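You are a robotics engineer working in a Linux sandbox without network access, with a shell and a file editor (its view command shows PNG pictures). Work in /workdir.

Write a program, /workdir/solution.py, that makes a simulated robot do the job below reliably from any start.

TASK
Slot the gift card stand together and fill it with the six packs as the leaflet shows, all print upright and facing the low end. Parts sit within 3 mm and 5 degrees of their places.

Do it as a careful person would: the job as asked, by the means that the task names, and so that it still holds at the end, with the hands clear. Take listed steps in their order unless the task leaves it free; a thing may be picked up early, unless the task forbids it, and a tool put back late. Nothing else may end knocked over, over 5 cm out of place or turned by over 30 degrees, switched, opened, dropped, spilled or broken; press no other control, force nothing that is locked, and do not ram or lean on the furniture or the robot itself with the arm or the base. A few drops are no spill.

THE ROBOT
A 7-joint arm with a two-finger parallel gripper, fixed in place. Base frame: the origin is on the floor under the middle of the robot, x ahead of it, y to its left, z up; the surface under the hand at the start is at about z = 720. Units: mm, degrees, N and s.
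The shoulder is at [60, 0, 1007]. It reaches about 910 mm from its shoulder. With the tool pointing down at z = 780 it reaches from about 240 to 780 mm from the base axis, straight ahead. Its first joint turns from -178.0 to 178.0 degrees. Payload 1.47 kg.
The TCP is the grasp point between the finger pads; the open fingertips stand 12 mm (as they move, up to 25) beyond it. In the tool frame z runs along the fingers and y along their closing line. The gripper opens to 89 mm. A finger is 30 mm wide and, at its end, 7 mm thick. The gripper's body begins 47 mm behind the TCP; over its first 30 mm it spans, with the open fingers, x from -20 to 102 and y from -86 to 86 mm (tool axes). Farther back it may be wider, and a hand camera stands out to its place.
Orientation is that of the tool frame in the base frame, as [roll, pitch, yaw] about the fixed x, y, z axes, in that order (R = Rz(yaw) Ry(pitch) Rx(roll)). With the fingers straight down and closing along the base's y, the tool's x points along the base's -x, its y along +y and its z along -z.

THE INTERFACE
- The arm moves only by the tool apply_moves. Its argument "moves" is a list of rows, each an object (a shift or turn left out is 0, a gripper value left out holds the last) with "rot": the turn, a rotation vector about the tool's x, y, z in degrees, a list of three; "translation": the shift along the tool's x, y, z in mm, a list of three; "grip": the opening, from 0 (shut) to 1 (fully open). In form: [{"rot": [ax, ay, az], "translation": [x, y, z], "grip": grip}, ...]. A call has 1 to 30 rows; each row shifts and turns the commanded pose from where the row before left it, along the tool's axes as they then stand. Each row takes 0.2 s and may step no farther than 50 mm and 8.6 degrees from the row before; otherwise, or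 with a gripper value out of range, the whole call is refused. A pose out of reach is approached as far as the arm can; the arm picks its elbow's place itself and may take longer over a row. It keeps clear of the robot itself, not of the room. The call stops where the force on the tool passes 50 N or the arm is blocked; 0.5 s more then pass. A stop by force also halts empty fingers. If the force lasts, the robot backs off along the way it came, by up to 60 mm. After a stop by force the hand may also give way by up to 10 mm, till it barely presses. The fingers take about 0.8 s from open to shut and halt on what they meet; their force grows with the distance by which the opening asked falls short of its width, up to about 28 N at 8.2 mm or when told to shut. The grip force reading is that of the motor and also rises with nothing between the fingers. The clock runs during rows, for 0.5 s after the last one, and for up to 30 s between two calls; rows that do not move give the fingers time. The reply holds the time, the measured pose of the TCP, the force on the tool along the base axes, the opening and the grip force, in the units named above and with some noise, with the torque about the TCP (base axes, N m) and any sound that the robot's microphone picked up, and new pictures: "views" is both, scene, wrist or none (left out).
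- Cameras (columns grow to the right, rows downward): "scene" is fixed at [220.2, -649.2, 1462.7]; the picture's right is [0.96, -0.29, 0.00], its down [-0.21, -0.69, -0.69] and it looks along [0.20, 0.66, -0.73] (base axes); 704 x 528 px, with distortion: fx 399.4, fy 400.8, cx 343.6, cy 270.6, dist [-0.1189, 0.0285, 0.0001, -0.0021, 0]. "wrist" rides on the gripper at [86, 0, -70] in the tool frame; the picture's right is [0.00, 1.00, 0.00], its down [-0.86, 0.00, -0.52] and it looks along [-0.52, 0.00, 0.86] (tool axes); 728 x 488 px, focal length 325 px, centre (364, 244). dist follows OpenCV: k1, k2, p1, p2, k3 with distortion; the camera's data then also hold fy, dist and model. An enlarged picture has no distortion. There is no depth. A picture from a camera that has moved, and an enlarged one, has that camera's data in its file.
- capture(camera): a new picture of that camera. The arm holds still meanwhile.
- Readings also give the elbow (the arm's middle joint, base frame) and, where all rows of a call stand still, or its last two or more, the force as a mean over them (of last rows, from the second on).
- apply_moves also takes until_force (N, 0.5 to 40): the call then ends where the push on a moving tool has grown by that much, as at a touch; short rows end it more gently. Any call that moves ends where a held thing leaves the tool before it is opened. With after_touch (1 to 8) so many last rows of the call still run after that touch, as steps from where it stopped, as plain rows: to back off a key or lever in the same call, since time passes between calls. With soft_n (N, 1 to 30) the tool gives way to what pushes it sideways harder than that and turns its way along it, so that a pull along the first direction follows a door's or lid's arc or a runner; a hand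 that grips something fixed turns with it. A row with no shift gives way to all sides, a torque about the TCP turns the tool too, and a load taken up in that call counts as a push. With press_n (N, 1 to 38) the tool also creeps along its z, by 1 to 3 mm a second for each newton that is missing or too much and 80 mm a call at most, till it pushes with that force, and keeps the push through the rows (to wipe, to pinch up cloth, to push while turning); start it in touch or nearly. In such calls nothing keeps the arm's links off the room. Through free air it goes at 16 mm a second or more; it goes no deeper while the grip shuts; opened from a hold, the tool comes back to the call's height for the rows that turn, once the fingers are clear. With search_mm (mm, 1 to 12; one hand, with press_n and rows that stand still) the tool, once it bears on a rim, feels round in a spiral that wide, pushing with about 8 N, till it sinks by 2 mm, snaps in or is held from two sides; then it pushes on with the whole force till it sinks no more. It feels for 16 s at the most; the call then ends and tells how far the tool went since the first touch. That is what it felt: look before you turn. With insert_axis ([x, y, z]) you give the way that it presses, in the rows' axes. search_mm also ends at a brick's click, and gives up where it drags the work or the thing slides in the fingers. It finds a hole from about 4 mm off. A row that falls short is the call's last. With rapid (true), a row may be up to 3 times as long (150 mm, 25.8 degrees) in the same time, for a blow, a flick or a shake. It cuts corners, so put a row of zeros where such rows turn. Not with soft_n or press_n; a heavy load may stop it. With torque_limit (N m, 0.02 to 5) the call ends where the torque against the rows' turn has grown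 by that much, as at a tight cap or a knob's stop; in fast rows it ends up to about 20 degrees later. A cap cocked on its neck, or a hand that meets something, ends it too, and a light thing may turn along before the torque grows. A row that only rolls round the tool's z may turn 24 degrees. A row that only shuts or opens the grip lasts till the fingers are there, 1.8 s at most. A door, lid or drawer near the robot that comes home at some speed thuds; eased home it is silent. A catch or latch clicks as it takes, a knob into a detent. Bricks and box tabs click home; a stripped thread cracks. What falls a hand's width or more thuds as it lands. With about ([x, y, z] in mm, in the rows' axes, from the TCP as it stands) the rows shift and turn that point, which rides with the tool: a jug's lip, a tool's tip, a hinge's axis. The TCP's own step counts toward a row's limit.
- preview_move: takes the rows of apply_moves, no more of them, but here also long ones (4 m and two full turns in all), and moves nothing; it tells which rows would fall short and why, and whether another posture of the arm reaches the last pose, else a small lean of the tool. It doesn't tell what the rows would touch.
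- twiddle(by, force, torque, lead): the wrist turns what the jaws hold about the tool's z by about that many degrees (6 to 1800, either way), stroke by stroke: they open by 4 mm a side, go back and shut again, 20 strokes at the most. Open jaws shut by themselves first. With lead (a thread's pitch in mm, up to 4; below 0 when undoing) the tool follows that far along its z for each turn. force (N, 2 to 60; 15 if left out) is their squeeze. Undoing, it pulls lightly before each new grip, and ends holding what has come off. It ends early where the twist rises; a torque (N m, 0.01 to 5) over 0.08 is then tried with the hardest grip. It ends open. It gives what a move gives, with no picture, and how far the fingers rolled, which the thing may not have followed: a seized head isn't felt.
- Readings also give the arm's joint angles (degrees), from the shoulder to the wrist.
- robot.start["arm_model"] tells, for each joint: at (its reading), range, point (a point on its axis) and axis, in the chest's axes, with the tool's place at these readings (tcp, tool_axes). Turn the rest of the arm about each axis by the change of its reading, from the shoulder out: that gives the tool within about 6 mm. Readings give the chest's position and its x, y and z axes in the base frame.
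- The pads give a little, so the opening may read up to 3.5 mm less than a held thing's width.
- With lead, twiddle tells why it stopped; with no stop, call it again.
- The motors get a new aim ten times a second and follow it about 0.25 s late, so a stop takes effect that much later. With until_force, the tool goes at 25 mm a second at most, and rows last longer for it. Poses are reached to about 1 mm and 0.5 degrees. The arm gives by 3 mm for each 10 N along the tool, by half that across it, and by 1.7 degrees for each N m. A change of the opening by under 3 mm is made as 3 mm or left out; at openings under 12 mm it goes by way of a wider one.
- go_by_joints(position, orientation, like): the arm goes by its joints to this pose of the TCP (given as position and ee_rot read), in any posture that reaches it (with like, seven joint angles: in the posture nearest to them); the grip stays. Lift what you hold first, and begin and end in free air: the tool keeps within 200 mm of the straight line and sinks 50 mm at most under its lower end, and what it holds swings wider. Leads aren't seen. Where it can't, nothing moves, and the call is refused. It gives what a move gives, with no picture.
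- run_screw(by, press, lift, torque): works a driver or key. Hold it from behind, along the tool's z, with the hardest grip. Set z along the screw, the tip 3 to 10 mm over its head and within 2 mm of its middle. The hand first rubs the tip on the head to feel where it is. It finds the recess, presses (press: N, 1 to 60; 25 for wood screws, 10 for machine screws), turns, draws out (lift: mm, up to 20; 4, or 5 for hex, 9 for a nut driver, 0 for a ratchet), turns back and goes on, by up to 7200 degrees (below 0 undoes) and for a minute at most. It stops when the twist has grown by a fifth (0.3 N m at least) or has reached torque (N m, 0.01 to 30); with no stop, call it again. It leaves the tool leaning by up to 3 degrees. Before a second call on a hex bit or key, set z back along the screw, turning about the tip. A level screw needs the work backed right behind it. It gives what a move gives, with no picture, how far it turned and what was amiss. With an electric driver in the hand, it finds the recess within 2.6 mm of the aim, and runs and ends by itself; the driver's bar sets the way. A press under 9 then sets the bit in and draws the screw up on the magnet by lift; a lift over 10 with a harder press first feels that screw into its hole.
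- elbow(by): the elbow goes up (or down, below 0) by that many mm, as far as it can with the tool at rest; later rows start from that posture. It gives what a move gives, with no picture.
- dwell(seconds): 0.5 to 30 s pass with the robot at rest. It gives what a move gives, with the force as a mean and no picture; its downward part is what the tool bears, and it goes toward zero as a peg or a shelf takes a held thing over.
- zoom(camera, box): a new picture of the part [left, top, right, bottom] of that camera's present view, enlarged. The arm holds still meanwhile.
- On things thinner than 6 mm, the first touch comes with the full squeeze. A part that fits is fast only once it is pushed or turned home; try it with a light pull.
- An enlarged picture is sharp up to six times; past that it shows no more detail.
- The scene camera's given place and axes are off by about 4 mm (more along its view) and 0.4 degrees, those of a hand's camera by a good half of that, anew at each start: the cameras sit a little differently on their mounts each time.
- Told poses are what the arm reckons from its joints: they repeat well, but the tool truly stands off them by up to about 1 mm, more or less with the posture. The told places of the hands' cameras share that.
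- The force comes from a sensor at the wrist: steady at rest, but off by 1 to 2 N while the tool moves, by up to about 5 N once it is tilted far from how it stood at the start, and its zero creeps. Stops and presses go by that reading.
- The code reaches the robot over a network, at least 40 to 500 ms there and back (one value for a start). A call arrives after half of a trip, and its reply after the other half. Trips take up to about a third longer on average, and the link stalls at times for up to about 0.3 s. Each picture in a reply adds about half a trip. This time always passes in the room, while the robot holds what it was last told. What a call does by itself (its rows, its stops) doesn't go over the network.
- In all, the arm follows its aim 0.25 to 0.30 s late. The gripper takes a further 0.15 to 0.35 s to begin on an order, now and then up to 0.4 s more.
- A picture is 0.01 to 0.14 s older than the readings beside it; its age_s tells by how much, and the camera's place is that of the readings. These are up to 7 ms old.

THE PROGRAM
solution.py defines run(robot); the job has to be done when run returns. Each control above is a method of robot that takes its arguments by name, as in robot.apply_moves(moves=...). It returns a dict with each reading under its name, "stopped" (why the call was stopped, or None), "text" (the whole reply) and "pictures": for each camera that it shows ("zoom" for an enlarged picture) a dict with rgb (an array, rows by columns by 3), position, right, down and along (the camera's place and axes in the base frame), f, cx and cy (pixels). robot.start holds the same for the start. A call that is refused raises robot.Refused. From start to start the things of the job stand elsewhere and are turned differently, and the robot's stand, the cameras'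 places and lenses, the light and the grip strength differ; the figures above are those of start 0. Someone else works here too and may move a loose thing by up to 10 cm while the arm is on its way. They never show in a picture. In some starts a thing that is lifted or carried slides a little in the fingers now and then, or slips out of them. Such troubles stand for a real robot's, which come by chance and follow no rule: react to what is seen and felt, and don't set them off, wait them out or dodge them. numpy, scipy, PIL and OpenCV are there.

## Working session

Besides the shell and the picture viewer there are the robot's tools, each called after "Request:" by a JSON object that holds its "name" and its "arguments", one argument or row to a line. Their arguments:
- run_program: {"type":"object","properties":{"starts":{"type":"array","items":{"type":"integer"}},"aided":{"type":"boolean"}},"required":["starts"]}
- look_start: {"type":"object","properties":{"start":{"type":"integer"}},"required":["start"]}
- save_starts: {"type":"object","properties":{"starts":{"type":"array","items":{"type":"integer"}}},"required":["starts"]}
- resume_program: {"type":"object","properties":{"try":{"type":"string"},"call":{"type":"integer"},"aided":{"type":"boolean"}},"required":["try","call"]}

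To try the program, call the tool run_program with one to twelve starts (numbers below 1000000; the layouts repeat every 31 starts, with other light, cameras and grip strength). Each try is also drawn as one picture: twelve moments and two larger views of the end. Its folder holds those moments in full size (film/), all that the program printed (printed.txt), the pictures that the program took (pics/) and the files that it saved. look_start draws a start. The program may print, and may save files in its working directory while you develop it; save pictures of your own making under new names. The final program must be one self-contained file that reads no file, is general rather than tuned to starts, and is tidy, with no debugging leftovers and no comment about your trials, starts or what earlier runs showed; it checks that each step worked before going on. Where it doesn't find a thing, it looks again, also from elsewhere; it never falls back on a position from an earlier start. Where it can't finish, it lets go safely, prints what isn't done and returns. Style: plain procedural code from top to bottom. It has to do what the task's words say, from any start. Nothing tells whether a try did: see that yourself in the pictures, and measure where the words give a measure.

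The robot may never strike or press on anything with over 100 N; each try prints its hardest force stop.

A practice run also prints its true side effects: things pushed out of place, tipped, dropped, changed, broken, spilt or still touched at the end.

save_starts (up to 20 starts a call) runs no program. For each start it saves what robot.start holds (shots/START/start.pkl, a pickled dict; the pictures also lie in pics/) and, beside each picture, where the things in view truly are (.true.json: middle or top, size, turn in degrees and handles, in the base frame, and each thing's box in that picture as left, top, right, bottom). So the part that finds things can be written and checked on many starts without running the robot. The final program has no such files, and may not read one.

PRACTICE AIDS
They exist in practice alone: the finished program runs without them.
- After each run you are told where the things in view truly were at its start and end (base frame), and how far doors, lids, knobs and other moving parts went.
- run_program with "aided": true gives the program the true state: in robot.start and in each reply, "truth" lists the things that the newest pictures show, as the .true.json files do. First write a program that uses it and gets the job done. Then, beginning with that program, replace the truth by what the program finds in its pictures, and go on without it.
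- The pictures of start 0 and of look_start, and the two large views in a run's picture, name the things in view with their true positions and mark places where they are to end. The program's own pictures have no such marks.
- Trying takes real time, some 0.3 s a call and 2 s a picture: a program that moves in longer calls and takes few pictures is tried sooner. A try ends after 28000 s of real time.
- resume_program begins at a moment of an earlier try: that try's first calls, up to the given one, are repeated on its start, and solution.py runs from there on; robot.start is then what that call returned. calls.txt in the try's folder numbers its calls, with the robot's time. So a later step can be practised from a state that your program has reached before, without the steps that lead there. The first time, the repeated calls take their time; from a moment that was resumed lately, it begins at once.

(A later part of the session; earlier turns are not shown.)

```bash
cd /workdir; cat > dev/lg.py <<'E'
import sys,re
for l in open(sys.argv[1]):
    if l.startswith(('chest','elbow','grip_','gripper','ft_','contact','position','ee_rot','t:','joints all')): continue
    l=re.sub(r", \('(gift|card|roun)'[^)]*\)","",l.rstrip())
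    l=re.sub(r"stop stopped.*?\|","",l).replace('stop None | ','').replace("the force on the tool changed by as much as was asked; the commanded pose now lies on the row's line, as far along as the tool got",'TOUCH').replace("'","")
    print(l[:260])
E
python3 dev/lg.py runs/010_start5/printed.txt | head -82; for s in 0 3 7; do echo; python3 dev/lg.py runs/010_start$s/printed.txt | grep -E "PART|gripped|hover|down|placed|TOUCH" | head -18; done
```

```text
kit [510. -25. 745.] -90.0
ik [-16.9  -9.8   0.  114.7  -0.   75.1 163. ] 0.00606437633695454
joint angles: [-17.9, -9.8, 0.7, 114.6, 0.2, 75.2, 162.7]
grip 24 t 5.6 p [470.2, -124.5, 1045.3] r [-180.0, 0.0, -180.0] F [-0.03, 0.09, -0.08] T [0.01, 0.02, 0.0] w 24.0 g 0.0 stop None |
   start [(step, 130, -40, 44, 0, 0), (step, 176, -40, 44, 0, 0), (low , 222, -40, 2, 270, 0), (divi, 268, -40, 16, 270, 0), (divi, 314, -40, 16, 270, 0), (tall, 360, -40, 60, 270, 0), (step, 0, 0, 26, 0, 0)]
PART s
t 7.6 p [503.2, -154.6, 929.2] r [179.9, -0.1, -180.0] F [0.1, 0.0, 0.2] T [0.0, 0.02, -0.01] w 24.0 g 0.1  err [-0.2 -0.4  0.8] [-0.1 -0.1  0. ]
t 9.0 p [502.8, -154.8, 846.4] r [179.9, -0.1, -180.0] F [0.0, -0.1, 0.0] T [0.01, 0.0, 0.0] w 24.0 g 0.1  err [ 0.2 -0.2  0.6] [-0.1 -0.1  0. ]
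t 11.0 p [503.0, -154.7, 821.8] r [179.9, 0.0, -180.0] F [0.0, 0.2, -0.1] T [-0.04, 0.01, 0.0] w 24.0 g 0.1  err [ 0.  -0.3  0.2] [-0.1 -0.  -0. ]
grip 0 t 13.0 p [503.0, -154.7, 822.0] r [179.9, 0.0, -180.0] F [0.11, 0.24, -0.04] T [-0.02, 0.01, 0.0] w 4.1 g 25.9 stop None |
   gripped [(step, 130, -40, 44, 0, 0), (step, 176, -40, 44, 0, 0), (low , 222, -40, 2, -90, 0), (divi, 268, -40, 16, -90, 0), (divi, 314, -40, 16, -90, 0), (tall, 360, -40, 60, -90, 0), (step, 0, 0, 26, 0, 0)]
t 15.6 p [503.2, -154.4, 847.0] r [179.9, 0.0, -180.0] F [0.2, 0.0, -0.2] T [0.0, 0.03, 0.0] w 4.1 g 26.5  err [-0.2 -0.6  0. ] [-0.1 -0.  -0. ]
t 17.2 p [503.4, -154.3, 960.6] r [-180.0, 0.0, -180.0] F [-0.1, 0.2, -0.3] T [-0.03, -0.01, 0.0] w 4.1 g 26.3  err [-0.4 -0.7 -0.6] [ 0.  0. -0.]
   lifted [(step, 130, -40, 182, 0, 0), (step, 176, -40, 44, 0, 0), (low , 222, -40, 2, -90, 0), (divi, 268, -40, 16, -90, 0), (divi, 314, -40, 16, -90, 0), (tall, 360, -40, 60, -90, 0), (step, 0, 0, 26, 0, 0)]
t 21.5 p [543.1, 50.2, 958.9] r [-179.9, -0.1, 180.0] F [-0.2, -0.2, -0.3] T [0.02, -0.03, 0.0] w 4.1 g 26.0  err [-0.1 -1.2  1.1] [ 0.1 -0.1 -0. ]
t 23.1 p [543.3, 49.5, 842.8] r [-179.9, -0.1, 180.0] F [0.1, 0.1, -0.6] T [-0.03, 0.02, 0.0] w 4.1 g 26.5  err [-0.3 -0.5  1.2] [ 0.1 -0.1 -0. ]
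   hover [(step, -74, 0, 65, 0, 0), (step, 176, -40, 44, 0, 0), (low , 222, -40, 2, -90, 0), (divi, 268, -40, 16, -90, 0), (divi, 314, -40, 16, -90, 0), (tall, 360, -40, 60, -90, 0), (step, 0, 0, 26, 0, 0)]
t 26.7 p [543.2, 49.2, 830.1] r [-179.9, -0.1, 180.0] F [-0.4, 0.0, 0.5] T [0.03, 0.02, 0.01] w 4.1 g 26.3  stopped in row 9: TOUCH err [-0.2 -0.2 -2.1] [ 0.1 -0.1 -0. ]
   down [(step, -74, 0, 52, 0, 0), (step, 176, -40, 44, 0, 0), (low , 222, -40, 2, 270, 0), (divi, 268, -40, 16, 270, 0), (divi, 314, -40, 16, 270, 0), (tall, 360, -40, 60, 270, 0), (step, 0, 0, 26, 0, 0)]
grip 20 t 28.9 p [543.3, 49.3, 830.1] r [-179.9, -0.1, 180.0] F [-0.05, -0.05, -0.05] T [0.02, 0.0, 0.01] w 20.0 g 0.0 stop None |
t 30.4 p [543.6, 48.7, 890.0] r [-179.9, -0.1, 180.0] F [-0.2, 0.1, -0.4] T [-0.01, -0.02, 0.0] w 20.0 g 0.0  err [-0.6  0.3  0. ] [ 0.1 -0.1 -0. ]
   placed [(step, -74, 0, 52, 0, 0), (step, 176, -40, 44, 0, 0), (low , 222, -40, 2, 270, 0), (divi, 268, -40, 16, 270, 0), (divi, 314, -40, 16, 270, 0), (tall, 360, -40, 60, 270, 0), (step, 0, 0, 26, 0, 0)]
t 32.4 p [543.2, 48.8, 1019.8] r [-179.9, -0.1, 180.0] F [-0.2, 0.0, -0.2] T [0.0, -0.02, 0.0] w 20.0 g 0.1  err [-0.2  0.2  0.2] [ 0.1 -0.1 -0. ]
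t 34.6 p [430.1, -155.9, 1024.2] r [179.9, 0.2, -150.1] F [-0.2, 0.0, 0.3] T [0.01, -0.02, 0.01] w 20.0 g 0.0  err [-0.1  0.9  0.8] [-0.19  0.12  0.1 ]
PART s
t 36.4 p [503.9, -201.2, 929.8] r [180.0, -0.1, 179.8] F [-0.1, 0.0, 0.2] T [-0.01, -0.01, 0.0] w 20.0 g 0.1  err [-0.9  0.2  0.2] [-0.  -0.1  0.2]
t 37.8 p [503.5, -201.4, 845.7] r [180.0, -0.1, 179.8] F [0.1, 0.1, -0.2] T [-0.02, 0.01, 0.0] w 20.0 g 0.0  err [-0.5  0.4  1.3] [-0.  -0.1  0.2]
t 39.8 p [503.1, -201.0, 821.1] r [180.0, -0.1, 179.8] F [-0.2, 0.0, 0.1] T [0.0, -0.02, 0.01] w 20.0 g 0.1  err [-0.1  0.   0.9] [-0.  -0.1  0.2]
grip 0 t 41.8 p [503.0, -200.9, 821.1] r [180.0, -0.1, 179.8] F [-0.13, -0.02, 0.24] T [-0.01, -0.03, 0.01] w 4.1 g 25.8 stop None |
   gripped [(step, -74, 0, 52, 0, 0), (step, 176, -40, 44, 0, 0), (low , 222, -40, 2, 270, 0), (divi, 268, -40, 16, 270, 0), (divi, 314, -40, 16, 270, 0), (tall, 360, -40, 60, 270, 0), (step, 0, 0, 26, 0, 0)]
t 44.4 p [503.4, -201.1, 845.8] r [180.0, -0.1, 179.8] F [-0.2, -0.1, -0.2] T [0.01, -0.03, 0.0] w 4.1 g 26.7  err [-0.4  0.1  1.2] [-0.  -0.1  0.2]
t 46.0 p [503.3, -201.0, 959.6] r [180.0, -0.1, 179.8] F [-0.1, 0.3, -0.3] T [-0.05, 0.0, 0.01] w 4.1 g 26.2  err [-0.3  0.   0.4] [-0.  -0.1  0.2]
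   lifted [(step, -74, 0, 52, 0, 0), (step, 176, -40, 182, 0, 0), (low , 222, -40, 2, 270, 0), (divi, 268, -40, 16, 270, 0), (divi, 314, -40, 16, 270, 0), (tall, 360, -40, 60, 270, 0), (step, 0, 0, 26, 0, 0)]
t 48.0 p [543.7, -99.0, 959.3] r [179.7, -0.1, 180.0] F [0.1, -0.1, -0.1] T [0.01, 0.01, 0.0] w 4.1 g 26.4  err [-0.7  0.   0.7] [-0.3 -0.1  0. ]
t 49.5 p [543.1, -98.6, 842.3] r [179.7, -0.1, 180.0] F [0.2, 0.1, -0.4] T [-0.01, 0.03, 0.0] w 4.1 g 26.1  err [-0.1 -0.4  1.7] [-0.3 -0.1  0. ]
   hover [(step, -74, 0, 52, 0, 0), (step, 74, 0, 66, 0, 0), (low , 222, -40, 2, 270, 0), (divi, 268, -40, 16, 270, 0), (divi, 314, -40, 16, 270, 0), (tall, 360, -40, 60, 270, 0), (step, 0, 0, 26, 0, 0)]
t 52.5 p [543.5, -99.2, 836.9] r [179.7, -0.1, 180.0] F [-0.2, 0.0, 0.5] T [0.01, 0.03, 0.0] w 4.1 g 26.2  stopped in row 7: TOUCH err [-0.5  0.2 -8.9] [-0.3 -0.1  0. ]
   down [(step, -74, 0, 52, 0, 0), (step, 74, 0, 60, 0, 1), (low , 222, -40, 2, 270, 0), (divi, 268, -40, 16, 270, 0), (divi, 314, -40, 16, 270, 0), (tall, 360, -40, 60, 270, 0), (step, 0, 0, 26, 0, 0)]
grip 20 t 54.6 p [543.7, -99.2, 836.7] r [179.7, 0.0, 180.0] F [-0.15, -0.06, -0.11] T [0.01, 0.02, 0.0] w 20.0 g 0.0 stop None |
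t 56.1 p [543.0, -98.5, 889.8] r [-179.8, 0.0, -180.0] F [0.1, 0.0, 0.0] T [0.0, 0.02, 0.0] w 20.0 g 0.0  err [ 0.  -0.5  0.2] [ 0.2  0.  -0. ]
   placed [(step, -74, 0, 52, 0, 0), (step, 74, 0, 52, 0, 0), (low , 222, -40, 2, 270, 0), (divi, 268, -40, 16, 270, 0), (divi, 314, -40, 16, 270, 0), (tall, 360, -40, 60, 270, 0), (step, 0, 0, 26, 0, 0)]
t 58.0 p [542.5, -98.8, 1020.0] r [-179.8, 0.1, -180.0] F [0.0, 0.0, 0.0] T [-0.01, 0.01, 0.0] w 20.0 g 0.0  err [ 0.5 -0.2  0. ] [0.2 0.1 0. ]
t 59.9 p [429.6, -153.8, 1024.9] r [-179.6, -0.1, -150.3] F [0.1, 0.1, -0.2] T [-0.01, 0.03, 0.0] w 20.0 g 0.0  err [ 0.4 -1.2  0.1] [0.4  0.11 0.3 ]
PART h
t 62.2 p [454.4, -385.0, 939.0] r [-179.7, 15.1, 179.8] F [0.0, 0.2, 0.2] T [-0.03, 0.02, -0.01] w 20.0 g 0.1  err [0.6 0.  0. ] [0.29 0.1  0.28]
t 63.4 p [454.3, -384.1, 903.7] r [-179.7, 15.1, 179.8] F [0.1, -0.1, 0.3] T [0.01, 0.04, 0.0] w 20.0 g 0.1  err [ 0.7 -0.9  0.3] [0.29 0.1  0.28]
t 65.5 p [454.6, -384.3, 879.7] r [-179.7, 15.1, 179.8] F [-0.1, 0.2, 0.1] T [-0.03, 0.01, -0.01] w 20.0 g 0.0  err [ 0.4 -0.7 -0.7] [0.29 0.1  0.28]
grip 0 t 67.5 p [454.6, -384.4, 879.7] r [-179.7, 15.1, 179.8] F [-0.11, 0.07, 0.06] T [0.02, 0.0, 0.02] w 4.1 g 25.2 stop None |
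   gripped [(step, -74, 0, 52, 0, 0), (step, 74, 0, 52, 0, 0), (low , 222, -40, 2, 270, 0), (divi, 268, -40, 16, 270, 0), (divi, 314, -40, 16, 270, 0), (tall, 360, -40, 60, 270, 0), (step, 0, 0, 26, 0, 0)]
t 70.1 p [454.5, -384.8, 904.8] r [-179.7, 15.1, 179.8] F [0.0, 0.2, -0.5] T [-0.03, 0.02, -0.01] w 4.1 g 25.6  err [ 0.5 -0.2 -0.8] [0.29 0.1  0.28]
t 71.5 p [454.8, -384.5, 954.4] r [-179.7, 15.1, 179.8] F [-0.1, 0.1, -0.7] T [-0.02, 0.01, -0.01] w 4.1 g 26.4  err [ 0.2 -0.5 -0.4] [0.29 0.1  0.28]
t 73.1 p [394.5, -323.4, 1030.9] r [-179.7, 15.0, 179.9] F [-0.1, 0.3, -0.8] T [-0.04, 0.02, -0.01] w 4.1 g 26.3  err [ 0.5 -1.6  0.1] [ 0.29 -0.    0.18]
   lifted [(step, -74, 0, 52, 0, 0), (step, 74, 0, 52, 0, 0), (low , 222, -40, 2, -90, 0), (divi, 268, -40, 16, -90, 0), (divi, 314, -40, 16, -90, 0), (tall, 299, -100, 211, 270, 0), (step, 0, 0, 26, 0, 0)]
t 76.8 p [548.5, -39.0, 1030.2] r [-179.8, 14.9, -90.3] F [0.0, 0.3, -0.7] T [-0.05, 0.02, 0.0] w 4.1 g 25.5  err [ 0.5 -1.   0.8] [0.1  0.19 0.35]
t 78.1 p [548.4, -39.6, 1011.9] r [-179.9, 14.9, -90.3] F [-0.2, 0.0, -0.9] T [0.0, -0.01, 0.0] w 4.1 g 25.9  err [ 0.6 -0.4  1.1] [0.1  0.1  0.33]
   hover [(step, -74, 0, 52, 0, 0), (step, 74, 0, 52, 0, 0), (low , 222, -40, 2, -90, 0), (divi, 268, -40, 16, -90, 0), (divi, 314, -40, 16, -90, 0), (tall, -1, 39, 192, 0, 0), (step, 0, 0, 26, 0, 0)]
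t 87.1 p [549.2, -39.6, 951.7] r [-179.8, 15.1, -90.3] F [-0.7, 0.2, 3.7] T [0.02, 0.09, -0.01] w 4.1 g 25.8  err [-0.2 -0.4 -2.7] [-0.1   0.19  0.35]
   down [(step, -74, 0, 52, 0, 0), (step, 74, 0, 52, 0, 0), (low , 222, -40, 2, -90, 0), (divi, 268, -40, 16, -90, 0), (divi, 314, -40, 16, -90, 0), (tall, -1, 39, 132, 0, 0), (step, 0, 0, 26, 0, 0)]
grip 20 t 89.7 p [549.2, -39.6, 951.7] r [-179.8, 15.0, -90.3] F [-0.15, 0.19, 0.04] T [0.0, -0.01, 0.0] w 20.0 g 0.0 stop None |
t 91.1 p [548.3, -38.8, 1011.9] r [179.9, 14.7, -89.9] F [-0.1, 0.1, 0.0] T [-0.02, 0.0, 0.0] w 20.0 g 0.0  err [ 0.7 -1.2 -0.9] [ 0.3  -0.1  -0.13]
   placed [(step, -74, 0, 52, 0, 0), (step, 74, 0, 52, 0, 0), (low , 222, -40, 2, -90, 0), (divi, 268, -40, 16, -90, 0), (divi, 314, -40, 16, -90, 0), (tall, -1, 39, 132, 0, 0), (step, 0, 0, 26, 0, 0)]
t 92.8 p [548.4, -39.1, 1020.1] r [179.8, 14.7, -90.0] F [0.0, 0.2, 0.0] T [-0.01, 0.02, 0.0] w 20.0 g 0.1  err [ 0.6 -0.9 -0.1] [ 0.3  -0.19 -0.05]
t 95.3 p [428.8, -154.2, 1025.4] r [-179.9, 0.0, -150.1] F [0.0, 0.1, -0.1] T [0.0, 0.03, 0.0] w 20.0 g 0.1  err [ 1.2 -0.8 -0.4] [0.09 0.05 0.1 ]
PART d
t 97.4 p [453.8, -338.6, 931.5] r [-179.9, 10.1, -179.9] F [-0.1, 0.0, 0.1] T [0.0, 0.0, 0.0] w 20.0 g 0.1  err [ 1.2 -0.4 -1.5] [ 0.1   0.1  -0.08]
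t 99.0 p [453.7, -338.0, 816.8] r [-179.9, 10.0, 179.8] F [-0.1, 0.1, 0.0] T [-0.02, 0.01, 0.0] w 20.0 g 0.1  err [ 1.3 -1.  -0.8] [ 0.1  -0.    0.22]
t 101.0 p [453.8, -338.1, 792.2] r [-179.9, 10.0, 179.8] F [-0.2, 0.2, 0.1] T [-0.03, 0.0, -0.01] w 20.0 g 0.0  err [ 1.2 -0.9 -1.2] [ 0.1  -0.    0.22]
grip 0 t 103.0 p [453.6, -338.4, 792.3] r [-179.9, 10.0, 179.8] F [-0.11, -0.1, 0.05] T [-0.05, -0.01, 0.01] w 4.1 g 26.1 stop None |
   gripped [(step, -74, 0, 52, 0, 0), (step, 74, 0, 52, 0, 0), (low , 222, -40, 2, 270, 0), (divi, 268, -40, 16, 270, 0), (divi, 314, -40, 16, 270, 0), (tall, -1, 39, 132, 0, 0), (step, 0, 0, 26, 0, 0)]
t 105.6 p [453.8, -339.0, 817.7] r [-179.9, 10.0, 179.7] F [0.1, 0.0, -0.4] T [0.0, 0.03, -0.01] w 4.1 g 26.1  err [ 1.2  0.  -1.7] [ 0.1  -0.    0.32]
t 107.0 p [453.9, -338.5, 872.0] r [-179.9, 10.0, 179.8] F [-0.4, 0.2, -0.4] T [-0.02, -0.04, 0.0] w 4.1 g 25.8  err [ 1.1 -0.5 -1. ] [ 0.1  -0.    0.22]
t 108.6 p [393.7, -278.2, 912.0] r [-179.9, 10.0, 179.8] F [-0.1, 0.0, -0.1] T [0.0, 0.02, 0.0] w 4.1 g 25.7  err [ 1.3 -0.8 -1. ] [ 0.1  -0.    0.22]
   lifted [(step, -74, 0, 52, 0, 0), (step, 74, 0, 52, 0, 0), (low , 222, -40, 2, 270, 0), (divi, 268, -40, 16, 270, 0), (divi, 254, -100, 136, 270, 0), (tall, -1, 39, 132, 0, 0), (step, 0, 0, 26, 0, 0)]
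t 112.4 p [522.5, -38.8, 945.8] r [-179.9, 10.1, -90.0] F [0.1, 0.1, -0.5] T [-0.01, 0.04, 0.01] w 4.1 g 26.2  err [ 0.5 -1.2 -0.8] [-0.1   0.1   0.02]
t 113.8 p [536.5, -41.1, 918.8] r [-176.1, 9.0, -89.5] F [3.1, 0.6, 40.2] T [-0.44, -1.13, 0.0] w 4.1 g 26.2  err [-13.5   1.1 -21.8] [0.98 3.85 0.14]
   hover [(step, -74, 4, 55, 0, 3), (step, 74, 3, 54, 0, 3), (low , 222, -40, 2, 270, 0), (divi, 268, -40, 16, 270, 0), (divi, 1, 29, 142, 0, 4), (tall, -1, 49, 131, 0, 8), (step, 0, 0, 26, 0, 0)]
t 116.1 p [540.2, -41.1, 919.5] r [-175.7, 9.0, -89.4] F [-0.2, 0.4, 3.9] T [-0.1, -0.16, 0.0] w 4.1 g 26.0  stopped in row 4: TOUCH err [-17.2   1.1 -86.5] [0.98 4.25 0.11]
   down [(step, -74, 5, 56, 0, 5), (step, 74, 4, 55, 0, 3), (low , 222, -40, 2, 270, 0), (divi, 268, -40, 16, 270, 0), (divi, 1, 32, 143, 0, 4), (tall, 0, 51, 132, -1, 9), (step, 0, 0, 26, 0, 0)]
grip 20 t 118.8 p [540.3, -41.4, 919.6] r [-175.6, 9.0, -89.4] F [-0.25, 0.13, 0.38] T [0.0, 0.02, 0.0] w 20.0 g 0.0 stop None |
t 120.0 p [525.4, -40.8, 902.2] r [-178.1, 9.0, -89.6] F [-0.6, -0.6, -2.0] T [0.08, -0.01, 0.01] w 20.0 g 0.1  err [-2.4  0.8 -7.2] [ 0.99  1.88 -0.09]
   placed [(step, -74, 14, 62, 0, 13), (step, 74, 14, 62, 0, 13), (low , 222, -40, 2, 270, 0), (divi, 268, -40, 16, 270, 0), (divi, 0, 1, 73, -1, 84), (tall, 0, 73, 130, 0, 19), (step, 0, 0, 26, 0, 0)]
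t 122.0 p [522.1, -40.0, 1018.6] r [179.8, 9.9, -90.1] F [-0.2, 0.2, -0.3] T [-0.02, 0.0, 0.0] w 20.0 g 0.0  err [0.9 0.  1.4] [ 0.1  -0.2   0.07]

PART s
   gripped [(step, 130, -40, 44, 0, 0), (step, 176, -40, 44, 0, 0), (low , 222, -40, 2, 270, 0), (divi, 268, -40, 16, 270, 0), (divi, 314, -40, 16, 270, 0), (tall, 360, -40, 60, 270, 0), (step, 0, 0, 26, 0, 0)]
   hover [(step, -74, 0, 65, 0, 0), (step, 176, -40, 44, 0, 0), (low , 222, -40, 2, 270, 0), (divi, 268, -40, 16, 270, 0), (divi, 314, -40, 16, 270, 0), (tall, 360, -40, 60, 270, 0), (step, 0, 0, 26, 0, 0)]
   down [(step, -74, 1, 52, 0, 0), (step, 176, -40, 44, 0, 0), (low , 222, -40, 2, 270, 0), (divi, 268, -40, 16, 270, 0), (divi, 314, -40, 16, 270, 0), (tall, 360, -40, 60, 270, 0), (step, 0, 0, 26, 0, 0)]
   placed [(step, -74, 1, 52, 0, 0), (step, 176, -40, 44, 0, 0), (low , 222, -40, 2, 270, 0), (divi, 268, -40, 16, 270, 0), (divi, 314, -40, 16, 270, 0), (tall, 360, -40, 60, 270, 0), (step, 0, 0, 26, 0, 0)]
PART s
   gripped [(step, -73, 1, 52, 0, 1), (step, 176, -40, 44, 0, 0), (low , 222, -40, 2, 270, 0), (divi, 268, -40, 16, 270, 0), (divi, 314, -40, 16, 270, 0), (tall, 360, -40, 60, 270, 0), (step, 0, 0, 26, 0, 0)]
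   hover [(step, -74, 1, 52, 0, 0), (step, 74, 0, 65, 0, 0), (low , 222, -40, 2, 270, 0), (divi, 268, -40, 16, 270, 0), (divi, 314, -40, 16, 270, 0), (tall, 360, -40, 60, 270, 0), (step, 0, 0, 26, 0, 0)]
   down [(step, -74, 1, 52, 0, 0), (step, 74, 0, 52, 0, 0), (low , 222, -40, 2, 270, 0), (divi, 268, -40, 16, 270, 0), (divi, 314, -40, 16, 270, 0), (tall, 360, -40, 60, 270, 0), (step, 0, 0, 26, 0, 0)]
   placed [(step, -74, 1, 52, 0, 0), (step, 70, 0, 52, 0, 4), (low , 222, -40, 2, 270, 0), (divi, 268, -40, 16, 270, 0), (divi, 314, -40, 16, 270, 0), (tall, 360, -40, 60, 270, 0), (step, 0, 0, 26, 0, 0)]
PART h
   gripped [(step, -74, 1, 52, 0, 0), (step, 70, 0, 52, 0, 4), (low , 222, -40, 2, 270, 0), (divi, 268, -40, 16, 270, 0), (divi, 314, -40, 16, 270, 0), (tall, 360, -40, 60, -90, 0), (step, 0, 0, 26, 0, 0)]
   hover [(step, -74, 1, 52, 0, 0), (step, 70, 0, 52, 0, 4), (low , 222, -40, 2, 270, 0), (divi, 268, -40, 16, 270, 0), (divi, 314, -40, 16, 270, 0), (tall, 0, 39, 193, 0, 0), (step, 0, 0, 26, 0, 0)]
t 84.2 p [549.8, -188.9, 987.2] r [-179.8, 14.7, -90.1] F [-0.3, 0.5, 0.4] T [0.0, 0.04, 0.0] w 4.0 g 26.6  stopped in row 17: TOUCH err [ -0.8  -1.1 -38.2] [0.3  0.19 0.15]
   down [(step, -70, 1, 52, 0, 4), (step, 74, 1, 52, 0, 0), (low , 222, -40, 2, 270, 0), (divi, 268, -40, 16, 270, 0), (divi, 314, -40, 16, 270, 0), (tall, 3, 40, 168, 0, 3), (step, 0, 0, 26, 0, 0)]
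   placed [(step, -79, 0, 52, 0, 5), (step, 70, 0, 52, 0, 4), (low , 222, -40, 2, 270, 0), (divi, 268, -40, 16, 270, 0), (divi, 314, -40, 16, 270, 0), (tall, -18, 39, 157, 0, 9), (step, 0, 0, 26, 0, 0)]
PART d
   gripped [(step, -79, 0, 52, 0, 5), (step, 70, 0, 52, 0, 4), (low , 222, -40, 2, 270, 0), (divi, 268, -40, 16, 270, 0), (divi, 314, -40, 16, 270, 0), (tall, -18, 39, 157, 0, 9), (step, 0, 0, 26, 0, 0)]

PART s
   gripped [(step, 129, -40, 44, 0, 0), (step, 176, -40, 44, 0, 0), (low , 222, -40, 2, -90, 0), (divi, 268, -40, 16, -90, 0), (divi, 314, -40, 16, 270, 0), (tall, 360, -40, 60, -90, 0), (step, 0, 0, 26, 0, 0)]
   hover [(step, -74, 0, 63, 0, 4), (step, 176, -40, 44, 0, 0), (low , 222, -40, 2, -90, 0), (divi, 268, -40, 16, -90, 0), (divi, 314, -40, 16, 270, 0), (tall, 360, -40, 60, -90, 0), (step, 0, 0, 26, 0, 0)]
t 18.4 p [542.6, -0.7, 837.9] r [180.0, 0.0, 180.0] F [-0.7, 0.5, 2.4] T [-0.08, 0.11, 0.0] w 4.0 g 25.9  stopped in row 6: TOUCH err [ 0.4 -0.3 -9.9] [-0.  0.  0.]
   down [(step, -75, 1, 57, 0, 4), (step, 176, -40, 44, 0, 0), (low , 222, -40, 2, -90, 0), (divi, 268, -40, 16, 270, 0), (divi, 314, -40, 16, 270, 0), (tall, 360, -40, 60, -90, 0), (step, 0, 0, 26, 0, 0)]
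   placed [(step, -74, -1, 56, 0, 4), (step, 176, -40, 44, 0, 0), (low , 222, -40, 2, -90, 0), (divi, 268, -40, 16, 270, 0), (divi, 314, -40, 16, 270, 0), (tall, 360, -40, 60, -90, 0), (step, 0, 0, 26, 0, 0)]
PART s
   gripped [(step, -74, -1, 56, 0, 4), (step, 176, -40, 44, 0, 0), (low , 222, -40, 2, -90, 0), (divi, 268, -40, 16, 270, 0), (divi, 314, -40, 16, 270, 0), (tall, 360, -40, 60, -90, 0), (step, 0, 0, 26, 0, 0)]
   hover [(step, -74, -1, 56, 0, 4), (step, 74, 0, 66, 0, 0), (low , 222, -40, 2, -90, 0), (divi, 268, -40, 16, 270, 0), (divi, 314, -40, 16, 270, 0), (tall, 360, -40, 60, -90, 0), (step, 0, 0, 26, 0, 0)]
   down [(step, -74, -1, 56, 0, 4), (step, 74, 0, 52, 0, 0), (low , 222, -40, 2, -90, 0), (divi, 268, -40, 16, 270, 0), (divi, 314, -40, 16, 270, 0), (tall, 360, -40, 60, -90, 0), (step, 0, 0, 26, 0, 0)]
   placed [(step, -74, -1, 56, 0, 4), (step, 74, 0, 52, 0, 0), (low , 222, -40, 2, -90, 0), (divi, 268, -40, 16, -90, 0), (divi, 314, -40, 16, 270, 0), (tall, 360, -40, 60, -90, 0), (step, 0, 0, 26, 0, 0)]
PART h
   gripped [(step, -74, -1, 56, 0, 4), (step, 74, 0, 52, 0, 0), (low , 222, -40, 2, -90, 0), (divi, 268, -40, 16, -90, 0), (divi, 314, -40, 16, 270, 0), (tall, 360, -40, 60, 270, 0), (step, 0, 0, 26, 0, 0), (fold, 772, -120, 6, 1, 0)]
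   hover [(step, -74, -1, 56, 0, 4), (step, 74, 0, 52, 0, 0), (low , 222, -40, 2, -90, 0), (divi, 268, -40, 16, -90, 0), (divi, 314, -40, 16, 270, 0), (tall, -1, 37, 195, 0, 0), (step, 0, 0, 26, 0, 0)]
t 67.4 p [548.6, -90.9, 970.5] r [180.0, 15.1, -89.9] F [-0.2, -1.1, 0.7] T [-0.2, -0.01, -0.01] w 4.0 g 26.2  stopped in row 25: TOUCH err [  0.4   0.9 -21.5] [-0.1 -0.  -0.1]
   down [(step, -75, -1, 56, 0, 5), (step, 73, -1, 52, 0, 1), (low , 222, -40, 2, -90, 0), (divi, 268, -40, 16, -90, 0), (divi, 314, -40, 16, 270, 0), (tall, -1, 38, 153, 0, 1), (step, 0, 0, 26, 0, 0)]
   placed [(step, -70, -1, 56, 0, 6), (step, 78, 0, 52, 0, 4), (low , 222, -40, 2, -90, 0), (divi, 268, -40, 16, -90, 0), (divi, 314, -40, 16, 270, 0), (tall, 13, 38, 146, 0, 7), (step, 0, 0, 26, 0, 0)]
PART d

PART s
   gripped [(step, 129, -40, 44, 0, 0), (step, 176, -40, 44, 0, 0), (low , 222, -40, 2, -90, 0), (divi, 268, -40, 16, -90, 0), (divi, 314, -40, 16, -90, 0), (tall, 360, -40, 60, -90, 0), (step, 0, 0, 26, 0, 0)]
   hover [(step, -74, 0, 66, 0, 0), (step, 176, -40, 44, 0, 0), (low , 222, -40, 2, -90, 0), (divi, 268, -40, 16, -90, 0), (divi, 314, -40, 16, -90, 0), (tall, 360, -40, 60, -90, 0), (step, 0, 0, 26, 0, 0)]
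t 24.7 p [543.2, 0.0, 838.2] r [179.9, 0.1, 180.0] F [-0.3, 0.1, 0.8] T [-0.01, 0.01, 0.01] w 4.1 g 26.3  stopped in row 5: TOUCH err [ -0.2  -1.  -10.2] [-0.1  0.1 -0. ]
   down [(step, -75, 0, 60, 0, 0), (step, 176, -40, 44, 0, 0), (low , 222, -40, 2, 270, 0), (divi, 268, -40, 16, 270, 0), (divi, 314, -40, 16, 270, 0), (tall, 360, -40, 60, 270, 0), (step, 0, 0, 26, 0, 0)]
   placed [(step, -83, -1, 52, 0, 9), (step, 176, -40, 44, 0, 0), (low , 222, -40, 2, 270, 0), (divi, 268, -40, 16, 270, 0), (divi, 314, -40, 16, 270, 0), (tall, 360, -40, 60, 270, 0), (step, 0, 0, 26, 0, 0)]
PART s
   gripped [(step, -83, -1, 52, 0, 9), (step, 176, -40, 44, 0, 0), (low , 222, -40, 2, 270, 0), (divi, 268, -40, 16, 270, 0), (divi, 314, -40, 16, 270, 0), (tall, 360, -40, 60, 270, 0), (step, 0, 0, 26, 0, 0)]
   hover [(step, -83, -1, 52, 0, 9), (step, 75, 0, 66, 0, 0), (low , 222, -40, 2, 270, 0), (divi, 268, -40, 16, 270, 0), (divi, 314, -40, 16, 270, 0), (tall, 360, -40, 60, 270, 0), (step, 0, 0, 26, 0, 0)]
   down [(step, -83, -1, 52, 0, 9), (step, 74, 0, 52, 0, 0), (low , 222, -40, 2, -90, 0), (divi, 268, -40, 16, -90, 0), (divi, 314, -40, 16, -90, 0), (tall, 360, -40, 60, -90, 0), (step, 0, 0, 26, 0, 0)]
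   placed [(step, -83, -1, 52, 0, 9), (step, 83, 0, 52, 0, 9), (low , 222, -40, 2, -90, 0), (divi, 268, -40, 16, -90, 0), (divi, 314, -40, 16, -90, 0), (tall, 360, -40, 60, -90, 0), (step, 0, 0, 26, 0, 0)]
PART h
   gripped [(step, -83, -1, 52, 0, 9), (step, 83, 0, 52, 0, 9), (low , 222, -40, 2, -90, 0), (divi, 268, -40, 16, -90, 0), (divi, 314, -40, 16, -90, 0), (tall, 360, -40, 60, -90, 0), (step, 0, 0, 26, 0, 0)]
   hover [(step, -83, -1, 52, 0, 9), (step, 83, 0, 52, 0, 9), (low , 222, -40, 2, -90, 0), (divi, 268, -40, 16, -90, 0), (divi, 314, -40, 16, -90, 0), (tall, 0, 38, 194, 0, 0), (step, 0, 0, 26, 0, 0)]
t 73.8 p [549.3, -90.7, 989.7] r [-180.0, 15.1, -89.9] F [-0.5, -0.3, 0.9] T [0.08, -0.04, -0.01] w 4.1 g 26.8  stopped in row 16: TOUCH err [ -0.3   0.7 -40.7] [-0.1 -0.  -0.1]
   down [(step, -83, 0, 52, 0, 9), (step, 83, 0, 52, 0, 9), (low , 222, -40, 2, -90, 0), (divi, 268, -40, 16, -90, 0), (divi, 314, -40, 16, -90, 0), (tall, 0, 39, 171, 0, 0), (step, 0, 0, 26, 0, 0)]
   placed [(step, -83, -1, 52, 0, 9), (step, 83, 0, 52, 0, 9), (low , 222, -40, 2, -90, 0), (divi, 268, -40, 16, -90, 0), (divi, 314, -40, 16, -90, 0), (tall, 0, 38, 171, 0, 0), (step, 0, 0, 26, 0, 0)]
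PART d
```

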